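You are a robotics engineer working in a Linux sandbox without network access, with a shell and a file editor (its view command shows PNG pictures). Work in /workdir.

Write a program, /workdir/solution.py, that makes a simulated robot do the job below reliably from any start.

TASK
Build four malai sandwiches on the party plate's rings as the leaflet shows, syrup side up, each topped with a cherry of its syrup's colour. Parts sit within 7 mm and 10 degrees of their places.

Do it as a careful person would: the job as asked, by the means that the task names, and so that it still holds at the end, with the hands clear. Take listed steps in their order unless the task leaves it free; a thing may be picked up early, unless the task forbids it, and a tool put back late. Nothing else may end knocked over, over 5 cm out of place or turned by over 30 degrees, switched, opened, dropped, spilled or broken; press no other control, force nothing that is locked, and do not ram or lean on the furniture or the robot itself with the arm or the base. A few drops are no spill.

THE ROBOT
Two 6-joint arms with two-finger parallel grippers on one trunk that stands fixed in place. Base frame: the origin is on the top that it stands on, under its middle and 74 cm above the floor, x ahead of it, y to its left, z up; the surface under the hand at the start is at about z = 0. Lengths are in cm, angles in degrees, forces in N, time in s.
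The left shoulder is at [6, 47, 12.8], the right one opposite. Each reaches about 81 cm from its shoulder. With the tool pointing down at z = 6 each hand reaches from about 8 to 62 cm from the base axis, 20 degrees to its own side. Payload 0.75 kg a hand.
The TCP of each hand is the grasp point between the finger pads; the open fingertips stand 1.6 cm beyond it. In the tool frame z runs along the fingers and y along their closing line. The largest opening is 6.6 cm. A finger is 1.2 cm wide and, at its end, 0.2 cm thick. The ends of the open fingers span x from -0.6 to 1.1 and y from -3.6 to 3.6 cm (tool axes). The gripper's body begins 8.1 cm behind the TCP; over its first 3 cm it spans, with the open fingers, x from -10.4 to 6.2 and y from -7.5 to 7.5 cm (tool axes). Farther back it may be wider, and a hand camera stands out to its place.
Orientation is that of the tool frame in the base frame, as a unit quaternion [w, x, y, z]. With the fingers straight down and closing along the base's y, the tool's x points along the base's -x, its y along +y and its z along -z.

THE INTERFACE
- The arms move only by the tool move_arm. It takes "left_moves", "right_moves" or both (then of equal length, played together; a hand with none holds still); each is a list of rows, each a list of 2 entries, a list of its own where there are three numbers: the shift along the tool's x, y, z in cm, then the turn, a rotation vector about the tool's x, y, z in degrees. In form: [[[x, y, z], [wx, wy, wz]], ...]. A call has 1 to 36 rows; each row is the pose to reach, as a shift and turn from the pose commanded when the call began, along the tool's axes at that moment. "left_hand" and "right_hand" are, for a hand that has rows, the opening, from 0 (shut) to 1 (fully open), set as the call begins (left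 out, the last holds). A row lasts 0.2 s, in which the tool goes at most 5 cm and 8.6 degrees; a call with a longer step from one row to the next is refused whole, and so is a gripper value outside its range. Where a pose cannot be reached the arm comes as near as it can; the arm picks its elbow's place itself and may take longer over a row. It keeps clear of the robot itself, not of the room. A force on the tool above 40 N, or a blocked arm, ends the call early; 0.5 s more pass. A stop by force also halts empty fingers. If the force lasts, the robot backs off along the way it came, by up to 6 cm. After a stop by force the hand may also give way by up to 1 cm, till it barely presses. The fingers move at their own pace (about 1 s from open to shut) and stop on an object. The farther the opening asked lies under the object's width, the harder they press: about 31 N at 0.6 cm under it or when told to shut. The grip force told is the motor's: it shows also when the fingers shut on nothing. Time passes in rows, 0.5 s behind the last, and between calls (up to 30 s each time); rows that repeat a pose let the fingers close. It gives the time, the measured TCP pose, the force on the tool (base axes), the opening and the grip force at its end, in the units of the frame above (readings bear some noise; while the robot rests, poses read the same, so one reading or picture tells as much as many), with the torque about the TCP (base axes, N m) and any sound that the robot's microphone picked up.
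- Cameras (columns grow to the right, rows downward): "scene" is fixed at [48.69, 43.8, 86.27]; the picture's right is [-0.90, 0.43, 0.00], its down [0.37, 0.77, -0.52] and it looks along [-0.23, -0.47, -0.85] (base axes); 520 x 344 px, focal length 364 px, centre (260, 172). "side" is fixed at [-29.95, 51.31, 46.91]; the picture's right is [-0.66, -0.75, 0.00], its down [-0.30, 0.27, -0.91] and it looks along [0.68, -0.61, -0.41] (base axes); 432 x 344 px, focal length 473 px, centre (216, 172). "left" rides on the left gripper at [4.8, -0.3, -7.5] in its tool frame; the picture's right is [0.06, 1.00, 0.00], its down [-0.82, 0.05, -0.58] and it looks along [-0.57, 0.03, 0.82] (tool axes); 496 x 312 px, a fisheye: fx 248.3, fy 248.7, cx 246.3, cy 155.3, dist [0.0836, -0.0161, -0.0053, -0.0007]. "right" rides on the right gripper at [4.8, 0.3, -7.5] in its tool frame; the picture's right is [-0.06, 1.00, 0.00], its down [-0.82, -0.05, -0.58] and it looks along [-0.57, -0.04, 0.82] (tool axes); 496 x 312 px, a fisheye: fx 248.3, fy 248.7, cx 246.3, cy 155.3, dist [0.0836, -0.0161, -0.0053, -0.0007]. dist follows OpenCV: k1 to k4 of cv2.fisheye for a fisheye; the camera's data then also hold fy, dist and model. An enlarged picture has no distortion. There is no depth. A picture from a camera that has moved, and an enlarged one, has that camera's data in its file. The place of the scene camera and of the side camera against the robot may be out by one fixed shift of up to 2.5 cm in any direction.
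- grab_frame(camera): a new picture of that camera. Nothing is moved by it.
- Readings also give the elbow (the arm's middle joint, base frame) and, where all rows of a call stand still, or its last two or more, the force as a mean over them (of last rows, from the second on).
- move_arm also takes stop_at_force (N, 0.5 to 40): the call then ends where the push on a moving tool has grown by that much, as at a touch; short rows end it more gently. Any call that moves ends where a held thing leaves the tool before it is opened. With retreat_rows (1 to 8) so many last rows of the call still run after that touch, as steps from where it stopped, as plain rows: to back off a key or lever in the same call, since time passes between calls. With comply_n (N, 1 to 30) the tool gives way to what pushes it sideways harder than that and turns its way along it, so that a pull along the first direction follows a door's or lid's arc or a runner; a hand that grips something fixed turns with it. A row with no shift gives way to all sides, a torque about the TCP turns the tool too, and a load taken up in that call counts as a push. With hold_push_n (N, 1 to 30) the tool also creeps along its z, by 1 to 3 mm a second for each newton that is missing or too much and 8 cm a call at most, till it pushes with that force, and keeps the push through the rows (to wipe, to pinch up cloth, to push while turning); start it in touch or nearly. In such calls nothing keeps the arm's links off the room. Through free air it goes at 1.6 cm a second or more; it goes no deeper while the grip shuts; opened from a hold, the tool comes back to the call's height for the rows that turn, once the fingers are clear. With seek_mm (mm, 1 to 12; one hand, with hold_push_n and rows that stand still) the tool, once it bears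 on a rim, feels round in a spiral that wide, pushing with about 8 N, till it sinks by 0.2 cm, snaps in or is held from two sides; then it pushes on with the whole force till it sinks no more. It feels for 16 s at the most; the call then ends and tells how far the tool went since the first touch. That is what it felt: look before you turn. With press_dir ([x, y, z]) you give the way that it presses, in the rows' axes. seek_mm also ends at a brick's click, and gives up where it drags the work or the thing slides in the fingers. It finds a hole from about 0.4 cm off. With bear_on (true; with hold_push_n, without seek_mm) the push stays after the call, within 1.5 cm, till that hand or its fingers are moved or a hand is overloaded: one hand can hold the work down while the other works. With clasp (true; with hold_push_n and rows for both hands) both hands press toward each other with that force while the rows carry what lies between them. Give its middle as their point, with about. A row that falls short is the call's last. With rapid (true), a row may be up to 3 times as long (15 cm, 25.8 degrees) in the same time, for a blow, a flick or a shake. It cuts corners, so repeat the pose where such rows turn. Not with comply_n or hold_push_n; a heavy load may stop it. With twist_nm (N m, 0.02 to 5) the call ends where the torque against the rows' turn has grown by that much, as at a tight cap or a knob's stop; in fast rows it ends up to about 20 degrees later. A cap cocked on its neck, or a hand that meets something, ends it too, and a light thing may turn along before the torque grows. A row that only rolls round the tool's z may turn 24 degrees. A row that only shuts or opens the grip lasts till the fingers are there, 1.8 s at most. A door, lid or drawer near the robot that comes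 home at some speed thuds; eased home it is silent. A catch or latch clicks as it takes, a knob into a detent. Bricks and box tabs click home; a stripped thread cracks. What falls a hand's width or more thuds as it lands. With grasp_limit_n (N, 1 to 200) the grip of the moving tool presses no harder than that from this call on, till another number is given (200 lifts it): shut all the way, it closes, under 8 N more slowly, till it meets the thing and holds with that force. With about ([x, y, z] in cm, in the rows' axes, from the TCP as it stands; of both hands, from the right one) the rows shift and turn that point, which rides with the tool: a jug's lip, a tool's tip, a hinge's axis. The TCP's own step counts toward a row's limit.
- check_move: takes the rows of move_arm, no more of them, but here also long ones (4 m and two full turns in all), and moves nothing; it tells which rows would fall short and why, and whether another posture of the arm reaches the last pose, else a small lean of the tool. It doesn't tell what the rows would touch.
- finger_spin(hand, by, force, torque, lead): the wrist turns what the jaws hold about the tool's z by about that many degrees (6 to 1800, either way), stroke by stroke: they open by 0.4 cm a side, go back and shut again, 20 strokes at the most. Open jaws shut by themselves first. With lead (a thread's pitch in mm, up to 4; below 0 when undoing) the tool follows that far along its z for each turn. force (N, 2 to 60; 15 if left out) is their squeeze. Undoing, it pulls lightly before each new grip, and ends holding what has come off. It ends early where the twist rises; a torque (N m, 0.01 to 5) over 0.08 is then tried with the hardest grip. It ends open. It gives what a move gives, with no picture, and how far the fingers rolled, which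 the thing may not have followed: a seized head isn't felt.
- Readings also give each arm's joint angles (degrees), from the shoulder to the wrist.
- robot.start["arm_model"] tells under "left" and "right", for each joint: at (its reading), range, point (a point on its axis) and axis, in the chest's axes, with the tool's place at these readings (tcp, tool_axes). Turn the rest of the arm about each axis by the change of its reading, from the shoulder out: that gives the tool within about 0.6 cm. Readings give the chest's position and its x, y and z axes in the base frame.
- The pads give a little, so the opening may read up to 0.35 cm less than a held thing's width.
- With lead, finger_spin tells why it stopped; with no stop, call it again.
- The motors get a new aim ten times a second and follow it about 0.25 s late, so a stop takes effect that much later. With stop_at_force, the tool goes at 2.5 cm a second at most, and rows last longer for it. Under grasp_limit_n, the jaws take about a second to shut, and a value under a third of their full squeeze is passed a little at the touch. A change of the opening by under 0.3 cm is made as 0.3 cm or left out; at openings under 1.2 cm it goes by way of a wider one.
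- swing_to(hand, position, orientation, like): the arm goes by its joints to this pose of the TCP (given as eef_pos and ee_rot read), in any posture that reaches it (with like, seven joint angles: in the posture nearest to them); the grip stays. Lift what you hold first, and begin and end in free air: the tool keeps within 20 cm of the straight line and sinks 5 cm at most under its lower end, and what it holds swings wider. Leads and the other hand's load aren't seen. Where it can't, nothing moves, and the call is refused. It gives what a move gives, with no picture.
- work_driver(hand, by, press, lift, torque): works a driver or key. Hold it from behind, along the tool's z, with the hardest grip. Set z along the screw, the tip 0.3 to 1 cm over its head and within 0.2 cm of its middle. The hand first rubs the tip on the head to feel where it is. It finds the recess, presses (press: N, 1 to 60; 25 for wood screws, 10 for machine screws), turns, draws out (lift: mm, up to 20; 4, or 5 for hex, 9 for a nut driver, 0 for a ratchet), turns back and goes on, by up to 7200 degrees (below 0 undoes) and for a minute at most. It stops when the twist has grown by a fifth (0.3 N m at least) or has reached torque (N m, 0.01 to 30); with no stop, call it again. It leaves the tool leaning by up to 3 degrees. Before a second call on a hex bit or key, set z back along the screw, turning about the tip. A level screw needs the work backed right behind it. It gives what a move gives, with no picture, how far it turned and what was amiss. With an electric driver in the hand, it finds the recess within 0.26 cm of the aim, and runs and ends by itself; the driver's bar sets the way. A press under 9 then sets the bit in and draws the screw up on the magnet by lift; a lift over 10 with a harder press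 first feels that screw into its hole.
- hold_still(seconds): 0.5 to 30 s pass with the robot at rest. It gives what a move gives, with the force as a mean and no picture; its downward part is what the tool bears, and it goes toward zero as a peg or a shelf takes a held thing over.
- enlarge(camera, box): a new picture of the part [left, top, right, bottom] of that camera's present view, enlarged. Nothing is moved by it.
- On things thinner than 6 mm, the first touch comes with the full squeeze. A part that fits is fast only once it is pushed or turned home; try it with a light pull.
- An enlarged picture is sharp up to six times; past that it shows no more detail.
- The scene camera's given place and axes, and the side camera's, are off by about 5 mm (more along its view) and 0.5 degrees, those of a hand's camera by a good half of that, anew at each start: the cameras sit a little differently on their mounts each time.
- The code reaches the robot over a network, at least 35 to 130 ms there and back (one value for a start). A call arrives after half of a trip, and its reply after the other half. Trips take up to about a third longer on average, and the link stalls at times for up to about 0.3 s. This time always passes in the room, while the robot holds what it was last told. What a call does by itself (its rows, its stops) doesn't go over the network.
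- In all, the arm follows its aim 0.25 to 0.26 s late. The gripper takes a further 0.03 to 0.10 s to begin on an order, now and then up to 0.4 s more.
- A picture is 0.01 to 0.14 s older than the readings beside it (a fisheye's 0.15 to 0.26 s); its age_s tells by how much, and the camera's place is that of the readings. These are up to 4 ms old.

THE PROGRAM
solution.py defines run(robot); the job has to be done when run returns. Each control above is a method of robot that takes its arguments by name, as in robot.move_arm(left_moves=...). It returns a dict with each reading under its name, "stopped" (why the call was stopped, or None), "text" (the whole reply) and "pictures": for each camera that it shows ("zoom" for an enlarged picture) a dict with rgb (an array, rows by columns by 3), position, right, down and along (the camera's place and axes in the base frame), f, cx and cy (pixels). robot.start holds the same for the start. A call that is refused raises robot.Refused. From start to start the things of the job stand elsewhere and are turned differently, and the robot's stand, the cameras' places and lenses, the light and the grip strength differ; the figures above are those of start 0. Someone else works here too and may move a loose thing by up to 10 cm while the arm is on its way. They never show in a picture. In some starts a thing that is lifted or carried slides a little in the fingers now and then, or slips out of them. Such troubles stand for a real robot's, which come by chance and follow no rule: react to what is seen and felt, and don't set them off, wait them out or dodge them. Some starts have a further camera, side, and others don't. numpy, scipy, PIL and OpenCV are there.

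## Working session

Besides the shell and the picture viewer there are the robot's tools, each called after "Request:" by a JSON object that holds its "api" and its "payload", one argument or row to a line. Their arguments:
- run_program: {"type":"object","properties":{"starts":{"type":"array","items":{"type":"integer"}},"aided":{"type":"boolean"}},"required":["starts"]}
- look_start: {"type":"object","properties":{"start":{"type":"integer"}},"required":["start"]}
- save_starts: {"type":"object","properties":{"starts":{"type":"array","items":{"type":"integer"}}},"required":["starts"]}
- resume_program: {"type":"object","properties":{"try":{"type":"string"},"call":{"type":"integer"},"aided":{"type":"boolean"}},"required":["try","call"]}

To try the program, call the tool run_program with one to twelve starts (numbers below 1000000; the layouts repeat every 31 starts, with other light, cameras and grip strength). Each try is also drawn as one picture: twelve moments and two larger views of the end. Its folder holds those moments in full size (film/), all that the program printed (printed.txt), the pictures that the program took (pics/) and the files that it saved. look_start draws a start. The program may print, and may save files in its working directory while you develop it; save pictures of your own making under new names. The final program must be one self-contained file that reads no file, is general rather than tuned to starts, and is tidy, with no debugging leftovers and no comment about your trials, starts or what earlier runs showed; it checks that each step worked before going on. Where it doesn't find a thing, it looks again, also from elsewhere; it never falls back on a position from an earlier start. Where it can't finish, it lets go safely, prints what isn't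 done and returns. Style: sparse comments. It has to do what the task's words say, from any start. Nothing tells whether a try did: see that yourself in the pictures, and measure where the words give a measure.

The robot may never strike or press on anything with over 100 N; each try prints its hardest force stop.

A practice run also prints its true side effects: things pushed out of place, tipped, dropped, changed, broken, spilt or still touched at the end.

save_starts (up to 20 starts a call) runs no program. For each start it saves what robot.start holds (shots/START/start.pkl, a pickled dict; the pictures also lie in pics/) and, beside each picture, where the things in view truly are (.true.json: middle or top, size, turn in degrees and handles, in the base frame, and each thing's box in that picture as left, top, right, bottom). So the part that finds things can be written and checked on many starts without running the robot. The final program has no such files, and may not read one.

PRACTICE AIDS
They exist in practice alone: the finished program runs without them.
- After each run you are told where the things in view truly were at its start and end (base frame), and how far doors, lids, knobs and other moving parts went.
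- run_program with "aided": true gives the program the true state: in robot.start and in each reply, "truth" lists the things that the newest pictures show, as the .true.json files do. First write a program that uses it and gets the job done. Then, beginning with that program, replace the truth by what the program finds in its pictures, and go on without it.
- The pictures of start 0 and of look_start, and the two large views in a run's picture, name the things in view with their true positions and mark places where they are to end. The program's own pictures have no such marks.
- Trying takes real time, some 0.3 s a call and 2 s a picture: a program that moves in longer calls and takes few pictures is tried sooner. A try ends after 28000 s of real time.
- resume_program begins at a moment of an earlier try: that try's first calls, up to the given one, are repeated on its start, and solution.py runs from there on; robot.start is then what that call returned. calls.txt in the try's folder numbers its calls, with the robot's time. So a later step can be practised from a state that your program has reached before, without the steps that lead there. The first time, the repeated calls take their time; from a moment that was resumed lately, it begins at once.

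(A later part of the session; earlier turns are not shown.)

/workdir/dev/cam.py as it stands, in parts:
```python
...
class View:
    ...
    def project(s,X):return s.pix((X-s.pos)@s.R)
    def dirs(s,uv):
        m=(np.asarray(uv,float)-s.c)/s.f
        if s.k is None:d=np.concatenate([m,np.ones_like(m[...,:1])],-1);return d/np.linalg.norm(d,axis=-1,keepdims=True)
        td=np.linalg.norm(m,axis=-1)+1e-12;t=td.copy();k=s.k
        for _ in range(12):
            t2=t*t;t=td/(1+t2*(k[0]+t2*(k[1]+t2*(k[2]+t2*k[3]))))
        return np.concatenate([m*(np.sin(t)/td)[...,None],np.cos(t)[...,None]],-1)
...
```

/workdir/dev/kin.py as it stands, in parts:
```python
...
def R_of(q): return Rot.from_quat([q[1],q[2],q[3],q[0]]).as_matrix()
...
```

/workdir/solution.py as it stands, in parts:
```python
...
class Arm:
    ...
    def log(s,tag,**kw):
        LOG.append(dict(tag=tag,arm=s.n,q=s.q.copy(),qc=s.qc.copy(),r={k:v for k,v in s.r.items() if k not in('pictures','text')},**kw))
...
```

View /workdir/dev/m.png

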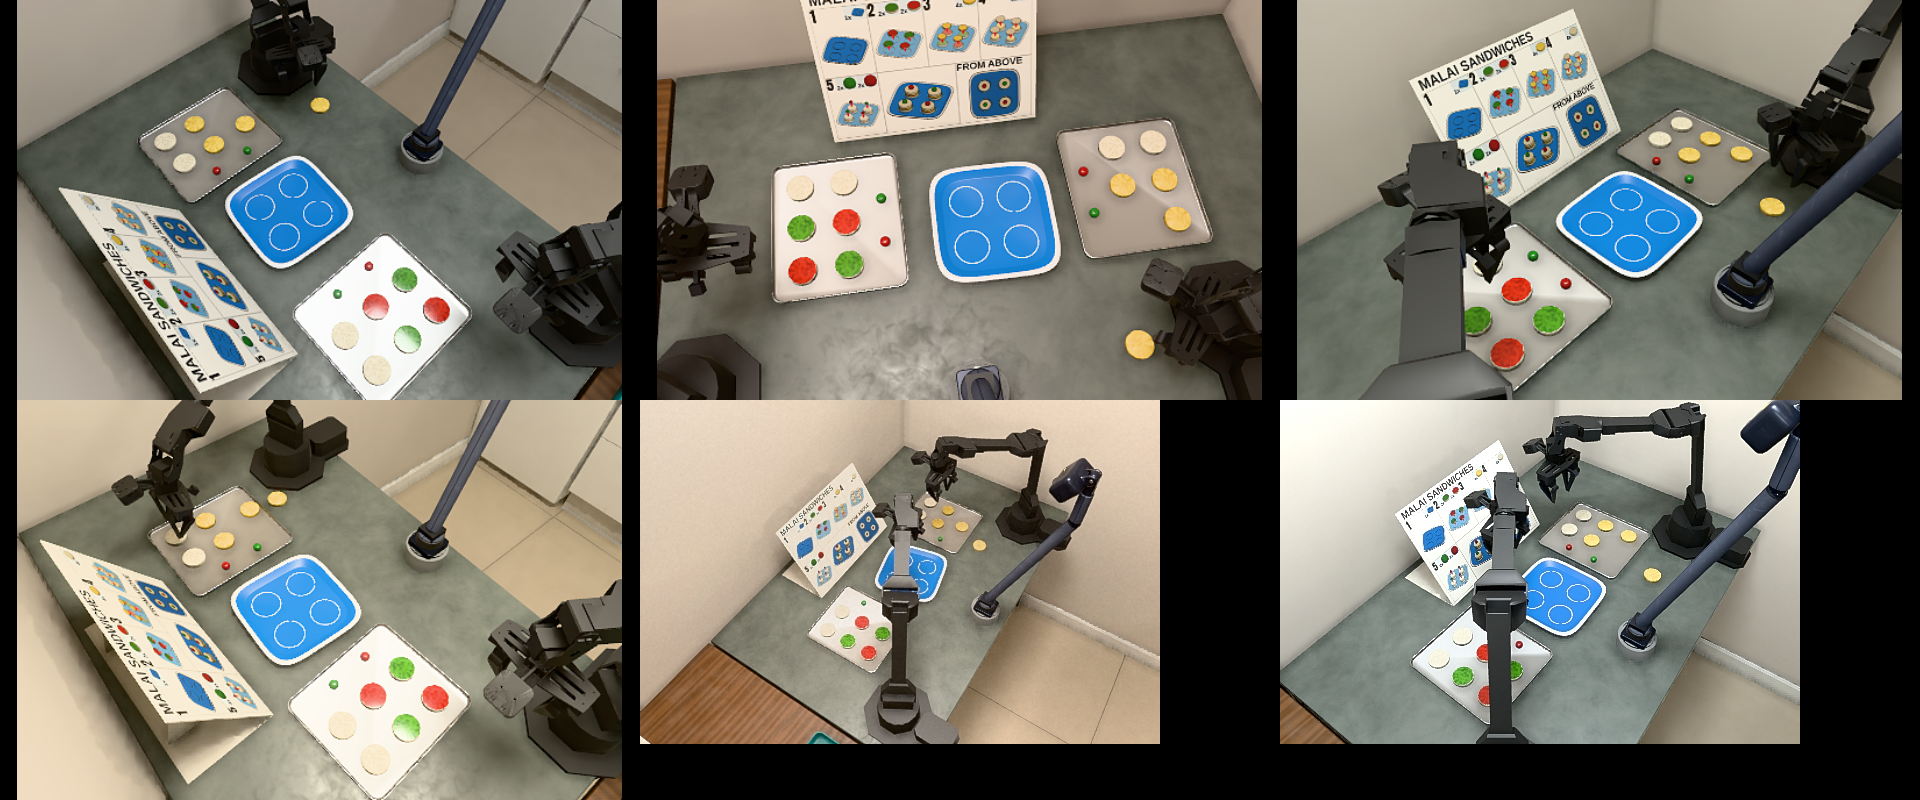

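```bash
cd /workdir; cat > dev/data.py <<'E'
import pickle,glob,cv2,numpy as np
def load(pat):
    for f in sorted(glob.glob(pat)):
        st,L=pickle.load(open(f,'rb'))
        P=[l for l in L if 'pic' in l]
        for l in P:l['pic']['rgb']=cv2.imdecode(l['pic']['rgb'],1)
        yield f.split('/')[1],st,P
E
python3 - <<'E'
import sys,pickle,cv2,glob;sys.path.insert(0,'dev')
from cam import *
from data import load
np.set_printoptions(precision=2,suppress=True,linewidth=200)
def corners(l):
    v=View(l['pic']);n=l['arm'];r=l['r'];p=np.array(r[n+'_eef_pos']);R=R_of(r[n+'_ee_rot'])
    v.pos=R.T@(v.pos-p);v.R=R.T@v.R
    g=cv2.GaussianBlur(v.rgb.max(2).astype(np.float32),(0,0),.7);w=r[n+'_grip_width'];out=[]
    for sg in(-1,1):
        u=v.project(np.array([.6,sg*w/2,1.6]));x0,y0=(u-50).astype(int);x0=max(x0,0)
        sub=cv2.resize(g[y0:y0+100,x0:x0+100],None,fx=4,fy=4)
        m=(sub<65).astype(np.uint8);m=cv2.morphologyEx(m,cv2.MORPH_OPEN,np.ones((5,5)));y,x=np.nonzero(m)
        s=-sg*x-y;k=s>=s.max()-2
        out.append(np.array([x0+(x[k].mean()-1.5)/4,y0+(y[k].mean()-1.5)/4]))
    return v,w,out
for s in (10,2,17):
    L=pickle.load(open(f'runs/005_start{s}/log.pkl','rb'))
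    for n in('left','right'):
        Z=[l for l in L if l['tag']=='pic' and l['cam']==n and 'dist' not in l['pic']]
        rays=[]
        for l in (Z[0],Z[2]):
            v,w,c=corners(l)
            for sg,u in zip((-1,1),c):rays.append((v.pos,v.R@v.dirs(u),sg,w))
        A=[];b=[]
        for o,d,sg,w in rays:
            P=np.eye(3)-np.outer(d,d);A.append(P@np.c_[np.eye(3),[0,sg,0]]);b.append(P@(o-[0,sg*w/2,0]))
        x,res,*_=np.linalg.lstsq(np.vstack(A),np.concatenate(b),rcond=None)
        print(s,n,v.pos,[r[3] for r in rays],x,np.sqrt(res))
print()
for name,st,P in load('runs/006*/log.pkl'):
    for n in('left','right'):
        l=[l for l in P if l['arm']==n and 'dist' not in l['pic']][0]
        v,w,c=corners(l);A=[];b=[]
        for sg,u in zip((-1,1),c):
            d=v.R@v.dirs(u);Q=np.eye(3)-np.outer(d,d);A.append(Q);b.append(Q@(v.pos-[0,sg*w/2,0]))
        x,res,*_=np.linalg.lstsq(np.vstack(A),np.concatenate(b),rcond=None);print(name,n,v.pos,w,x,np.sqrt(res))
E
```

```text
10 left [ 4.88 -0.18 -7.47] [3.31, 3.31, 6.55, 6.55] [ 1.12 -0.19  1.19  0.04] [0.04]
10 right [ 4.79  0.31 -7.52] [3.31, 3.31, 6.59, 6.59] [1.16 0.32 1.56 0.12] [0.05]
2 left [ 4.61 -0.13 -7.51] [3.3, 3.3, 6.6, 6.6] [ 1.63  0.05 -1.01 -0.94] [0.56]
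2 right [ 4.7   0.32 -7.52] [3.3, 3.3, 6.6, 6.6] [0.61 0.37 3.06 0.1 ] [0.61]
17 left [ 4.77 -0.17 -7.53] [3.29, 3.29, 6.61, 6.61] [0.33 0.18 1.74 0.04] [0.01]
17 right [ 4.75  0.35 -7.54] [3.29, 3.29, 6.61, 6.61] [1.17 0.26 1.7  0.04] [0.02]

006_start31 left [ 4.91 -0.27 -7.51] 6.61 [-0.06  0.47  2.79] [0.8]
006_start31 right [ 4.78  0.31 -7.53] 6.61 [-0.08  0.5   2.29] [0.57]
006_start36 left [ 4.98 -0.34 -7.53] 6.59 [ 0.93 -0.06  2.51] [0.34]
006_start36 right [ 4.82  0.3  -7.55] 6.59 [0.56 0.54 1.99] [1.08]
006_start38 left [ 4.79 -0.4  -7.53] 6.6 [-0.73  0.06  4.79] [0.7]
006_start38 right [ 4.76  0.27 -7.55] 6.6 [ 0.78 -0.1   1.28] [0.02]
006_start44 left [ 4.59 -0.32 -7.53] 6.6 [ 0.4  -0.08  1.74] [0.01]
006_start44 right [ 4.71  0.23 -7.52] 6.6 [0.73 0.07 1.52] [0.01]
006_start50 left [ 4.6  -0.45 -7.52] 6.6 [ 1.13 -0.2   1.42] [0.58]
006_start50 right [ 4.7   0.23 -7.51] 6.6 [0.56 0.53 1.96] [1.07]
006_start55 left [ 4.89 -0.24 -7.51] 6.61 [ 1.08 -0.17  1.83] [0.01]
006_start55 right [ 4.8   0.31 -7.52] 6.61 [0.55 0.52 1.83] [1.2]
006_start58 left [ 4.87 -0.5  -7.53] 6.59 [ 1.18 -0.08  1.54] [0.02]
006_start58 right [ 4.8   0.24 -7.56] 6.59 [1.58 0.13 0.69] [0.3]
006_start61 left [ 4.76 -0.46 -7.53] 6.61 [ 0.72 -0.59  3.31] [0.17]
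006_start61 right [ 4.77  0.22 -7.53] 6.61 [1.22 0.17 1.41] [0.44]
```

```bash
cd /workdir; ls; ls dev runs | head -80; cat solution.py
```

```text
dev
pics
runs
shots
solution.py
start0
dev:
cam.py
data.py
kin.py
m.png
m2.png
mont.py
plate0.py
truths.py

runs:
003_start15
004_start0
005_start10
005_start17
005_start2
006_start31
006_start34
006_start36
006_start38
006_start41
006_start44
006_start47
006_start50
006_start52
006_start55
006_start58
006_start61
import numpy as np, pickle, time
from scipy.spatial.transform import Rotation as Rot
np.set_printoptions(precision=2,suppress=True,linewidth=200)
def R_of(q): return Rot.from_quat([q[1],q[2],q[3],q[0]]).as_matrix()
def rotm(v): return Rot.from_rotvec(v).as_matrix()
def rotv(R): return Rot.from_matrix(R).as_rotvec()
def q_of(R):
    q=Rot.from_matrix(R).as_quat(); return [float(q[3]),float(q[0]),float(q[1]),float(q[2])]
def down(yaw,tilt=0): return rotm([0,0,np.radians(yaw)])@rotm([0,-np.radians(tilt),0])@np.diag([-1.,1,-1])
J6=[0,1,3,4,5,6]
LOG=[]
class Arm:
    def __init__(s,robot,n):
        s.robot=robot;s.n=n;start=robot.start
        m=start['arm_model'][n];c=np.array(start['chest position'])
        s.q0=np.radians(m['at'])[J6];s.pt=np.array(m['point'])[J6]+c;s.ax=np.array(m['axis'])[J6]
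        s.ax/=np.linalg.norm(s.ax,axis=1)[:,None]
        s.p0=np.array(m['tcp'])+c;s.R0=Rot.from_matrix(np.array(m['tool_axes']).T).as_matrix()
        s.read(start);s.cp,s.cR=s.p.copy(),s.R.copy();s.qc=s.q.copy()
    def read(s,r):
        s.r=r;s.p=np.array(r[s.n+'_eef_pos']);s.R=R_of(r[s.n+'_ee_rot'])
        s.q=s.ik(s.p,s.R,np.radians(r[s.n+'_joint angles'])[J6])
    def fk(s,q):
        R=np.eye(3);t=np.zeros(3);A=[];P=[]
        for a,p,d in zip(s.ax,s.pt,q-s.q0):
            A.append(R@a);P.append(R@p+t)
            M=rotm(a*d);t=t+R@(p-M@p);R=R@M
        p=R@s.p0+t;A=np.array(A);P=np.array(P)
        return p,R@s.R0,np.vstack([np.cross(A,p-P).T,A.T])
    def ik(s,p,R,q):
        q=q.copy()
        for i in range(50):
            a,B,J=s.fk(q);e=np.r_[p-a,rotv(R@B.T)]
            if np.abs(e).max()<1e-5:break
            d=np.linalg.solve(J.T@J+1e-6*np.eye(6),J.T@e);q+=d*min(1,0.3/np.abs(d).max())
        return q
    def band(s,q):
        r=np.hypot(*(s.fk(q)[0]-s.pt[0])[:2])
        lo=np.array([-.2,-0.35-0.043*r,-.9,-.12,-.3,-.3]);hi=np.array([.2,0.95-0.024*r,.15,.12,.3,.3])
        return np.radians(lo),np.radians(hi)
    def log(s,tag,**kw):
        LOG.append(dict(tag=tag,arm=s.n,q=s.q.copy(),qc=s.qc.copy(),r={k:v for k,v in s.r.items() if k not in('pictures','text')},**kw))
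    def swing(s,p,R):
        s.read(s.robot.swing_to(hand=s.n,position=[float(x) for x in p],orientation=q_of(R)));s.cp=np.array(p,float);s.cR=R;s.qc=s.ik(s.cp,R,s.q)
    def go(s,p,R,step=2.5,**kw):
        p=np.array(p,float);w=rotv(R@s.R.T)
        n=int(min(33,max(2,np.ceil(1.6*np.linalg.norm(p-s.p)/step),np.ceil(1.6*np.degrees(np.linalg.norm(w))/6))))
        rows=[];q=s.q.copy();off=s.qc-s.q;q00=s.q.copy()
        for k in range(1,n+1):
            u=(1-np.cos(np.pi*k/n))/2
            qn=s.ik(s.p+(p-s.p)*u,rotm(w*u)@s.R,q);lo,hi=s.band(qn)
            off=np.clip(off+(qn-q)*30,lo,hi);q=qn
            cp,cR,_=s.fk(q+off)
            rows.append([(s.cR.T@(cp-s.cp)).tolist(),np.degrees(rotv(s.cR.T@cR)).tolist()])
        rows.append(rows[-1])
        s.read(s.robot.move_arm(**{s.n+'_moves':rows},**kw));s.cp,s.cR,s.qc=cp,cR,q+off
        s.log('go',qd=q,q00=q00,off=off,n=n)
        if s.r['stopped'] or np.abs(s.p-p).max()>.5:print(s.n[0],p,'err',s.p-p,np.degrees(rotv(s.R@R.T)),'dq',np.degrees(q-q00).round(1),'qerr',np.degrees(s.q-q),s.r['stopped'] or '',[k for k in s.r if 'short' in k])
    def pic(s,box=None,cam=None):
        r=s.robot.grab_frame(camera=cam or s.n) if box is None else s.robot.enlarge(camera=cam or s.n,box=box)
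        s.log('pic',pic=list(r['pictures'].values())[0],truth=r.get('truth'),cam=cam or s.n)

def run(robot):
    L=Arm(robot,'left');Rr=Arm(robot,'right')
    T=robot.start['truth']
    get=lambda n:[np.array(t['centre']) for t in T if t['name']==n]
    P=get('party plate')[0]
    rng=np.random.default_rng(int(abs(P[0]*100+P[1]*10)))
    L.swing([22,30,24],down(0));Rr.swing([22,-36,24],down(0))
    for A,sg in((L,1),(Rr,-1)):
        for x,z,t in ((8,22,-10),(19,22,-5),(30,22,0),(38,20,0)):
            A.go([x,sg*27,z],down(0,t));A.pic()
        A.pic([146,50,346,190])
        names=['red syrup round','green syrup round','small white bread round','small white bread round','red candied cherry','green candied cherry'] if sg>0 else ['malai cheese disc']*3+['small white bread round']*2+['red candied cherry']
        used=[]
        for nm in names:
            C=[c for c in get(nm) if c[1]*sg>0 and tuple(c) not in used]
            c=C[rng.integers(len(C))];used.append(tuple(c))
            rad=np.degrees(np.arctan2(c[1]-sg*47,c[0]-6))
            R=down(rad*rng.uniform(0.3,1) if c[0]<40 else rng.uniform(-10,10),15)
            A.go([c[0]-1,c[1],10],R);A.pic()
            A.go([c[0],c[1],5.2],R);A.pic();A.pic([156,0,336,180])
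            A.go([c[0]-1,c[1],9],R)
        u=P[:2]-[6,sg*47];h=np.degrees(np.arctan2(u[1],u[0]));u/=np.linalg.norm(u)
        for back,z,dh,t in ((10,15,0,0),(8,9,0,15),(6,8,sg*30,15)):
            A.go(np.r_[P[:2]-u*back,z],down(h+dh,t));A.pic()
        A.go([22,sg*36,20],down(0))
    for l in LOG:
        if 'pic' in l:
            import cv2
            l['pic']=dict(l['pic'],rgb=cv2.imencode('.png',l['pic']['rgb'])[1]);l['truth']=T
        l['r'].pop('truth',None)
    pickle.dump((dict(robot.start,pictures=None),LOG),open('log.pkl','wb'))
```

```bash
cd /workdir/dev; for f in kin.py cam.py plate0.py data.py mont.py truths.py; do echo "#### $f"; cat $f; done
```

```text
#### kin.py
import numpy as np
from scipy.spatial.transform import Rotation as Rot
def R_of(q): return Rot.from_quat([q[1],q[2],q[3],q[0]]).as_matrix()
def rotm(v): return Rot.from_rotvec(v).as_matrix()
def rotv(R): return Rot.from_matrix(R).as_rotvec()
J6=[0,1,3,4,5,6]
class Kin:
    def __init__(s,start,n):
        m=start['arm_model'][n];c=np.array(start['chest position'])
        s.q0=np.radians(m['at'])[J6];s.pt=np.array(m['point'])[J6]+c;s.ax=np.array(m['axis'])[J6]
        s.ax/=np.linalg.norm(s.ax,axis=1)[:,None]
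        s.p0=np.array(m['tcp'])+c;s.R0=Rot.from_matrix(np.array(m['tool_axes']).T).as_matrix()
    def fk(s,q,full=False):
        R=np.eye(3);t=np.zeros(3);A=[];P=[]
        for a,p,d in zip(s.ax,s.pt,q-s.q0):
            A.append(R@a);P.append(R@p+t)
            M=rotm(a*d);t=t+R@(p-M@p);R=R@M
        p=R@s.p0+t;A=np.array(A);P=np.array(P)
        J=np.vstack([np.cross(A,p-P).T,A.T])
        return (p,R@s.R0,J,A,P) if full else (p,R@s.R0,J)
    def ik(s,p,R,q):
        q=q.copy()
        for i in range(50):
            a,B,J=s.fk(q);e=np.r_[p-a,rotv(R@B.T)]
            if np.abs(e).max()<1e-6:break
            d=np.linalg.solve(J.T@J+1e-6*np.eye(6),J.T@e);q+=d*min(1,0.3/np.abs(d).max())
        return q
#### cam.py
import numpy as np,cv2
from kin import *
class View:
    def __init__(s,pic):
        s.pic=pic;s.rgb=pic['rgb'];s.pos=np.array(pic['position'],float)
        s.R=Rot.from_matrix(np.array([pic['right'],pic['down'],pic['along']]).T).as_matrix()
        s.f=np.array([pic['f'],pic.get('fy',pic['f'])]);s.c=np.array([pic['cx'],pic['cy']]);s.k=pic.get('dist')
    def pix(s,C):
        if s.k is None:return C[...,:2]/np.maximum(C[...,2:],1e-3)*s.f+s.c
        r=np.hypot(C[...,0],C[...,1])+1e-12;t=np.arctan2(r,C[...,2]);t2=np.minimum(t*t,2.0);k=s.k
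        td=t*(1+t2*(k[0]+t2*(k[1]+t2*(k[2]+t2*k[3]))))
        return C[...,:2]*(td/r)[...,None]*s.f+s.c
    def project(s,X):return s.pix((X-s.pos)@s.R)
    def dirs(s,uv):
        m=(np.asarray(uv,float)-s.c)/s.f
        if s.k is None:d=np.concatenate([m,np.ones_like(m[...,:1])],-1);return d/np.linalg.norm(d,axis=-1,keepdims=True)
        td=np.linalg.norm(m,axis=-1)+1e-12;t=td.copy();k=s.k
        for _ in range(12):
            t2=t*t;t=td/(1+t2*(k[0]+t2*(k[1]+t2*(k[2]+t2*k[3]))))
        return np.concatenate([m*(np.sin(t)/td)[...,None],np.cos(t)[...,None]],-1)
    def ground(s,uv,z):
        d=s.dirs(uv)@s.R.T
        return s.pos+d*((z-s.pos[2])/d[...,2:])
    def ortho(s,c,half,z,res=0.1,yaw=0):
        g=np.arange(-half,half+1e-6,res);A,B=np.meshgrid(-g,-g,indexing='ij')
        cs,sn=np.cos(yaw),np.sin(yaw)
        X=np.stack([c[0]+cs*A-sn*B,c[1]+sn*A+cs*B,A*0+z],-1);uv=s.project(X).astype(np.float32)
        return cv2.remap(s.rgb,uv[...,0],uv[...,1],cv2.INTER_LINEAR)
#### plate0.py
import sys,pickle,cv2;sys.path.insert(0,'dev')
from cam import *
from scipy.optimize import least_squares
from scipy.ndimage import map_coordinates
np.set_printoptions(precision=2,suppress=True,linewidth=200)
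G0=dict(a=4.7,r=3.25,zf=0.5,b=10.8,nb=5,zb=1.6,no=5)
def sup(h,n,t):
    c,s=np.cos(t),np.sin(t);r=h/(np.abs(c)**n+np.abs(s)**n)**(1/n);return np.c_[r*c,r*s]
def model(g,e=0):
    t=np.arange(48)*np.pi/24+e;P=[];K=[]
    for sx in(-1,1):
        for sy in(-1,1):
            P.append(np.c_[sx*g['a']+g['r']*np.cos(t),sy*g['a']+g['r']*np.sin(t),t*0+g['zf']]);K+=[0]*48
    t=np.arange(160)*np.pi/80+e
    P.append(np.c_[sup(g['b'],g['nb'],t),t*0+g['zb']]);K+=[1]*160
    P.append(np.c_[sup(11.8,g['no'],t),t*0+1.7]);K+=[2]*160
    return np.vstack(P),np.array(K)
def samp(im,uv):return cv2.remap(im,uv[...,0].astype(np.float32),uv[...,1].astype(np.float32),cv2.INTER_LINEAR,borderValue=0)
def measure(v,im,X,X2,K,w):
    u=v.project(X);t=v.project(X2)-u;t/=np.linalg.norm(t,axis=1)[:,None];n=np.c_[-t[:,1],t[:,0]]
    # orient outward
    n*= -1 if False else 1
    S=np.arange(-w-8,w+8.01,0.5);pr=samp(im,u[:,None]+n[:,None]*S[None,:,None])
    R,B=pr[...,0],pr[...,2];blue=(B-R)/(B+R+10)
    dist=np.linalg.norm(X-v.pos,axis=1);hw=np.clip(np.round(2*(0.15*v.f[0]/dist+1.5)),4,16).astype(int)
    idx=np.arange(16,len(S)-16);ar=np.arange(len(X))[:,None]
    a=idx[None]-hw[:,None];b=idx[None]+hw[:,None]
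    Rs=cv2.GaussianBlur(R,(0,0),2,sigmaY=1e-3)
    ridge=np.minimum(Rs[:,idx]-R[ar,a],Rs[:,idx]-R[ar,b]);ridge2=Rs[:,idx]-(R[ar,a]+R[ar,b])/2
    s0=np.where((blue[ar,a]>.13)&(blue[ar,b]>.13)&(ridge>10)&(B[ar,a]>60)&(B[ar,b]>60),ridge2,0)
    g=(Rs[:,idx+1]-Rs[:,idx-1])
    s1=np.where((blue[:,idx-5]>.13)&(blue[:,idx+5]<.1)&(R[:,idx+5]>110)&(B[:,idx-5]>60),g,0)
    s2=np.where((R[:,idx-4]>110)&(abs(blue[:,idx-4])<.13)&(R[:,idx+5]>25),-g,0)
    sc=np.where(K[:,None]==0,s0,np.where(K[:,None]==1,s1*2,s2*2))
    j=sc.argmax(1);m=sc.max(1);ok=(m>12)&(j>0)&(j<len(idx)-1)
    j=np.clip(j,1,len(idx)-2);i=np.arange(len(X));l,c,r=sc[i,j-1],sc[i,j],sc[i,j+1]
    ok&=(l>0)&(r>0)
    off=S[idx][j]+0.5*np.clip((l-r)/(2*(l-2*c+r)-1e-9),-.5,.5)
    ok&=(u[:,0]>3)&(u[:,1]>3)&(u[:,0]<im.shape[1]-4)&(u[:,1]<im.shape[0]-4)
    return u+n*off[:,None],n,ok
def setpose(v,base,x):
    v.pos=base[0]+x[:3];v.R=rotm(x[3:])@base[1]
def fit(v,g,ws=(25,15,8,5,3,3)):
    im=v.rgb.astype(np.float32);X,K=model(g);X2,_=model(g,1e-3)
    for w in ws:
        m,n,ok=measure(v,im,X,X2,K,w)
        if w>6: ok&=K<2
        base=(v.pos.copy(),v.R.copy())
        def res(x):
            setpose(v,base,x);return np.r_[((v.project(X[ok])-m[ok])*n[ok]).sum(1),x[:3]*.3,x[3:]*3]
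        s=least_squares(res,np.zeros(6),loss='soft_l1' if w>6 else 'cauchy',f_scale=w/6);r=res(s.x)[:-6]
    return m,n,ok,r
if __name__=='__main__':
    D=[]
    for s in (10,2,17):
        L=pickle.load(open(f'runs/005_start{s}/log.pkl','rb'))
        for l in L:
            if l['tag']!='pic' or 'dist' not in l['pic']:continue
            t=[t for t in l['truth'] or [] if t['name']=='party plate']
            if not t:continue
            t=t[0];v=View(l['pic']);Rp=rotm([0,0,np.radians(t['yaw'])]);c=np.r_[t['centre'][:2],0]
            if np.hypot(*(np.array(l['r'][l['arm']+'_eef_pos'])-c)[:2])>22:continue
            p0,R0=v.pos.copy(),v.R.copy()
            v.pos=Rp.T@(v.pos-c);v.R=Rp.T@v.R
            m,n,ok,r=fit(v,G0)
            pw,Rw=Rp@v.pos+c,Rp@v.R
            tcp=np.array(l['r'][l['arm']+'_eef_pos']);tt=pw+Rw@R0.T@(tcp-p0)
            print(s,l['arm'],tcp,ok.sum(),'rms %.2f'%np.median(abs(r)),'dtcp',tt-tcp,'drot',np.degrees(rotv(Rw@R0.T)),'q',np.degrees(l['q']).round())
            if np.median(abs(r))<.8 and ok.sum()>120:D.append((v,m,n,ok))
    keys=list(G0);g=dict(G0)
    for it in range(3):
        bases=[(d[0].pos.copy(),d[0].R.copy()) for d in D]
        def res(x):
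            gg=dict(zip(keys,x[:7]));X,K=model(gg);o=[]
            for i,(v,m,n,ok) in enumerate(D):
                setpose(v,bases[i],x[7+6*i:13+6*i]);o.append(((v.project(X[ok])-m[ok])*n[ok]).sum(1))
            return np.concatenate(o)
        s=least_squares(res,np.r_[[g[k] for k in keys],np.zeros(6*len(D))],loss='cauchy',f_scale=.5,x_scale='jac',max_nfev=15);r=res(s.x)
        g=dict(zip(keys,s.x[:7]));print({k:round(x,3) for k,x in g.items()},np.median(abs(r)))
        D=[(d[0],)+fit(d[0],g,(3,))[:3] for d in D]
#### data.py
import pickle,glob,cv2,numpy as np
def load(pat):
    for f in sorted(glob.glob(pat)):
        st,L=pickle.load(open(f,'rb'))
        P=[l for l in L if 'pic' in l]
        for l in P:l['pic']['rgb']=cv2.imdecode(l['pic']['rgb'],1)
        yield f.split('/')[1],st,P
#### mont.py
import pickle,sys,numpy as np,cv2
def mont(ims,cols,scale=1):
    h=max(i.shape[0] for i in ims);w=max(i.shape[1] for i in ims)
    rows=(len(ims)+cols-1)//cols
    M=np.zeros((rows*h,cols*w,3),np.uint8)
    for k,i in enumerate(ims):
        M[k//cols*h:k//cols*h+i.shape[0],k%cols*w:k%cols*w+i.shape[1]]=i
    return cv2.resize(M,None,fx=scale,fy=scale,interpolation=cv2.INTER_CUBIC) if scale!=1 else M
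if __name__=='__main__':
    cam=sys.argv[1];st=[int(x) for x in sys.argv[2].split(',')]
    ims=[]
    for s in st:
        d=pickle.load(open(f'shots/{s}/start.pkl','rb'))
        if cam in d['pictures']:
            i=d['pictures'][cam]['rgb'][...,::-1].copy();cv2.putText(i,str(s),(5,20),0,.7,(0,0,255),2);ims.append(i)
    cv2.imwrite('dev/m.png',mont(ims,int(sys.argv[3]),float(sys.argv[4]) if len(sys.argv)>4 else 1))
#### truths.py
import json,glob,pickle
for s in range(31):
    T={}
    for f in glob.glob(f'shots/{s}/pics/*.true.json'):
        for t in json.load(open(f))['things']:
            T[(t['name'],tuple(t['centre']))]=t
    d=pickle.load(open(f'shots/{s}/start.pkl','rb'))
    print('START',s,len(T),d['left_eef_pos'],d['right_eef_pos'],d['chest position'],d['arm_model']['left']['point'][1],d['arm_model']['right']['point'][1])
    ab={'party plate':'P','red syrup round':'R','green syrup round':'G','malai cheese disc':'C','small white bread round':'W','red candied cherry':'r','green candied cherry':'g'}
    print('   ',' '.join(f"{ab.get(k[0],k[0])}({k[1][0]},{k[1][1]})"+(f"yaw{T[k]['yaw']} {T[k]['size']}" if k[0]=='party plate' else '') for k in sorted(T)))
```

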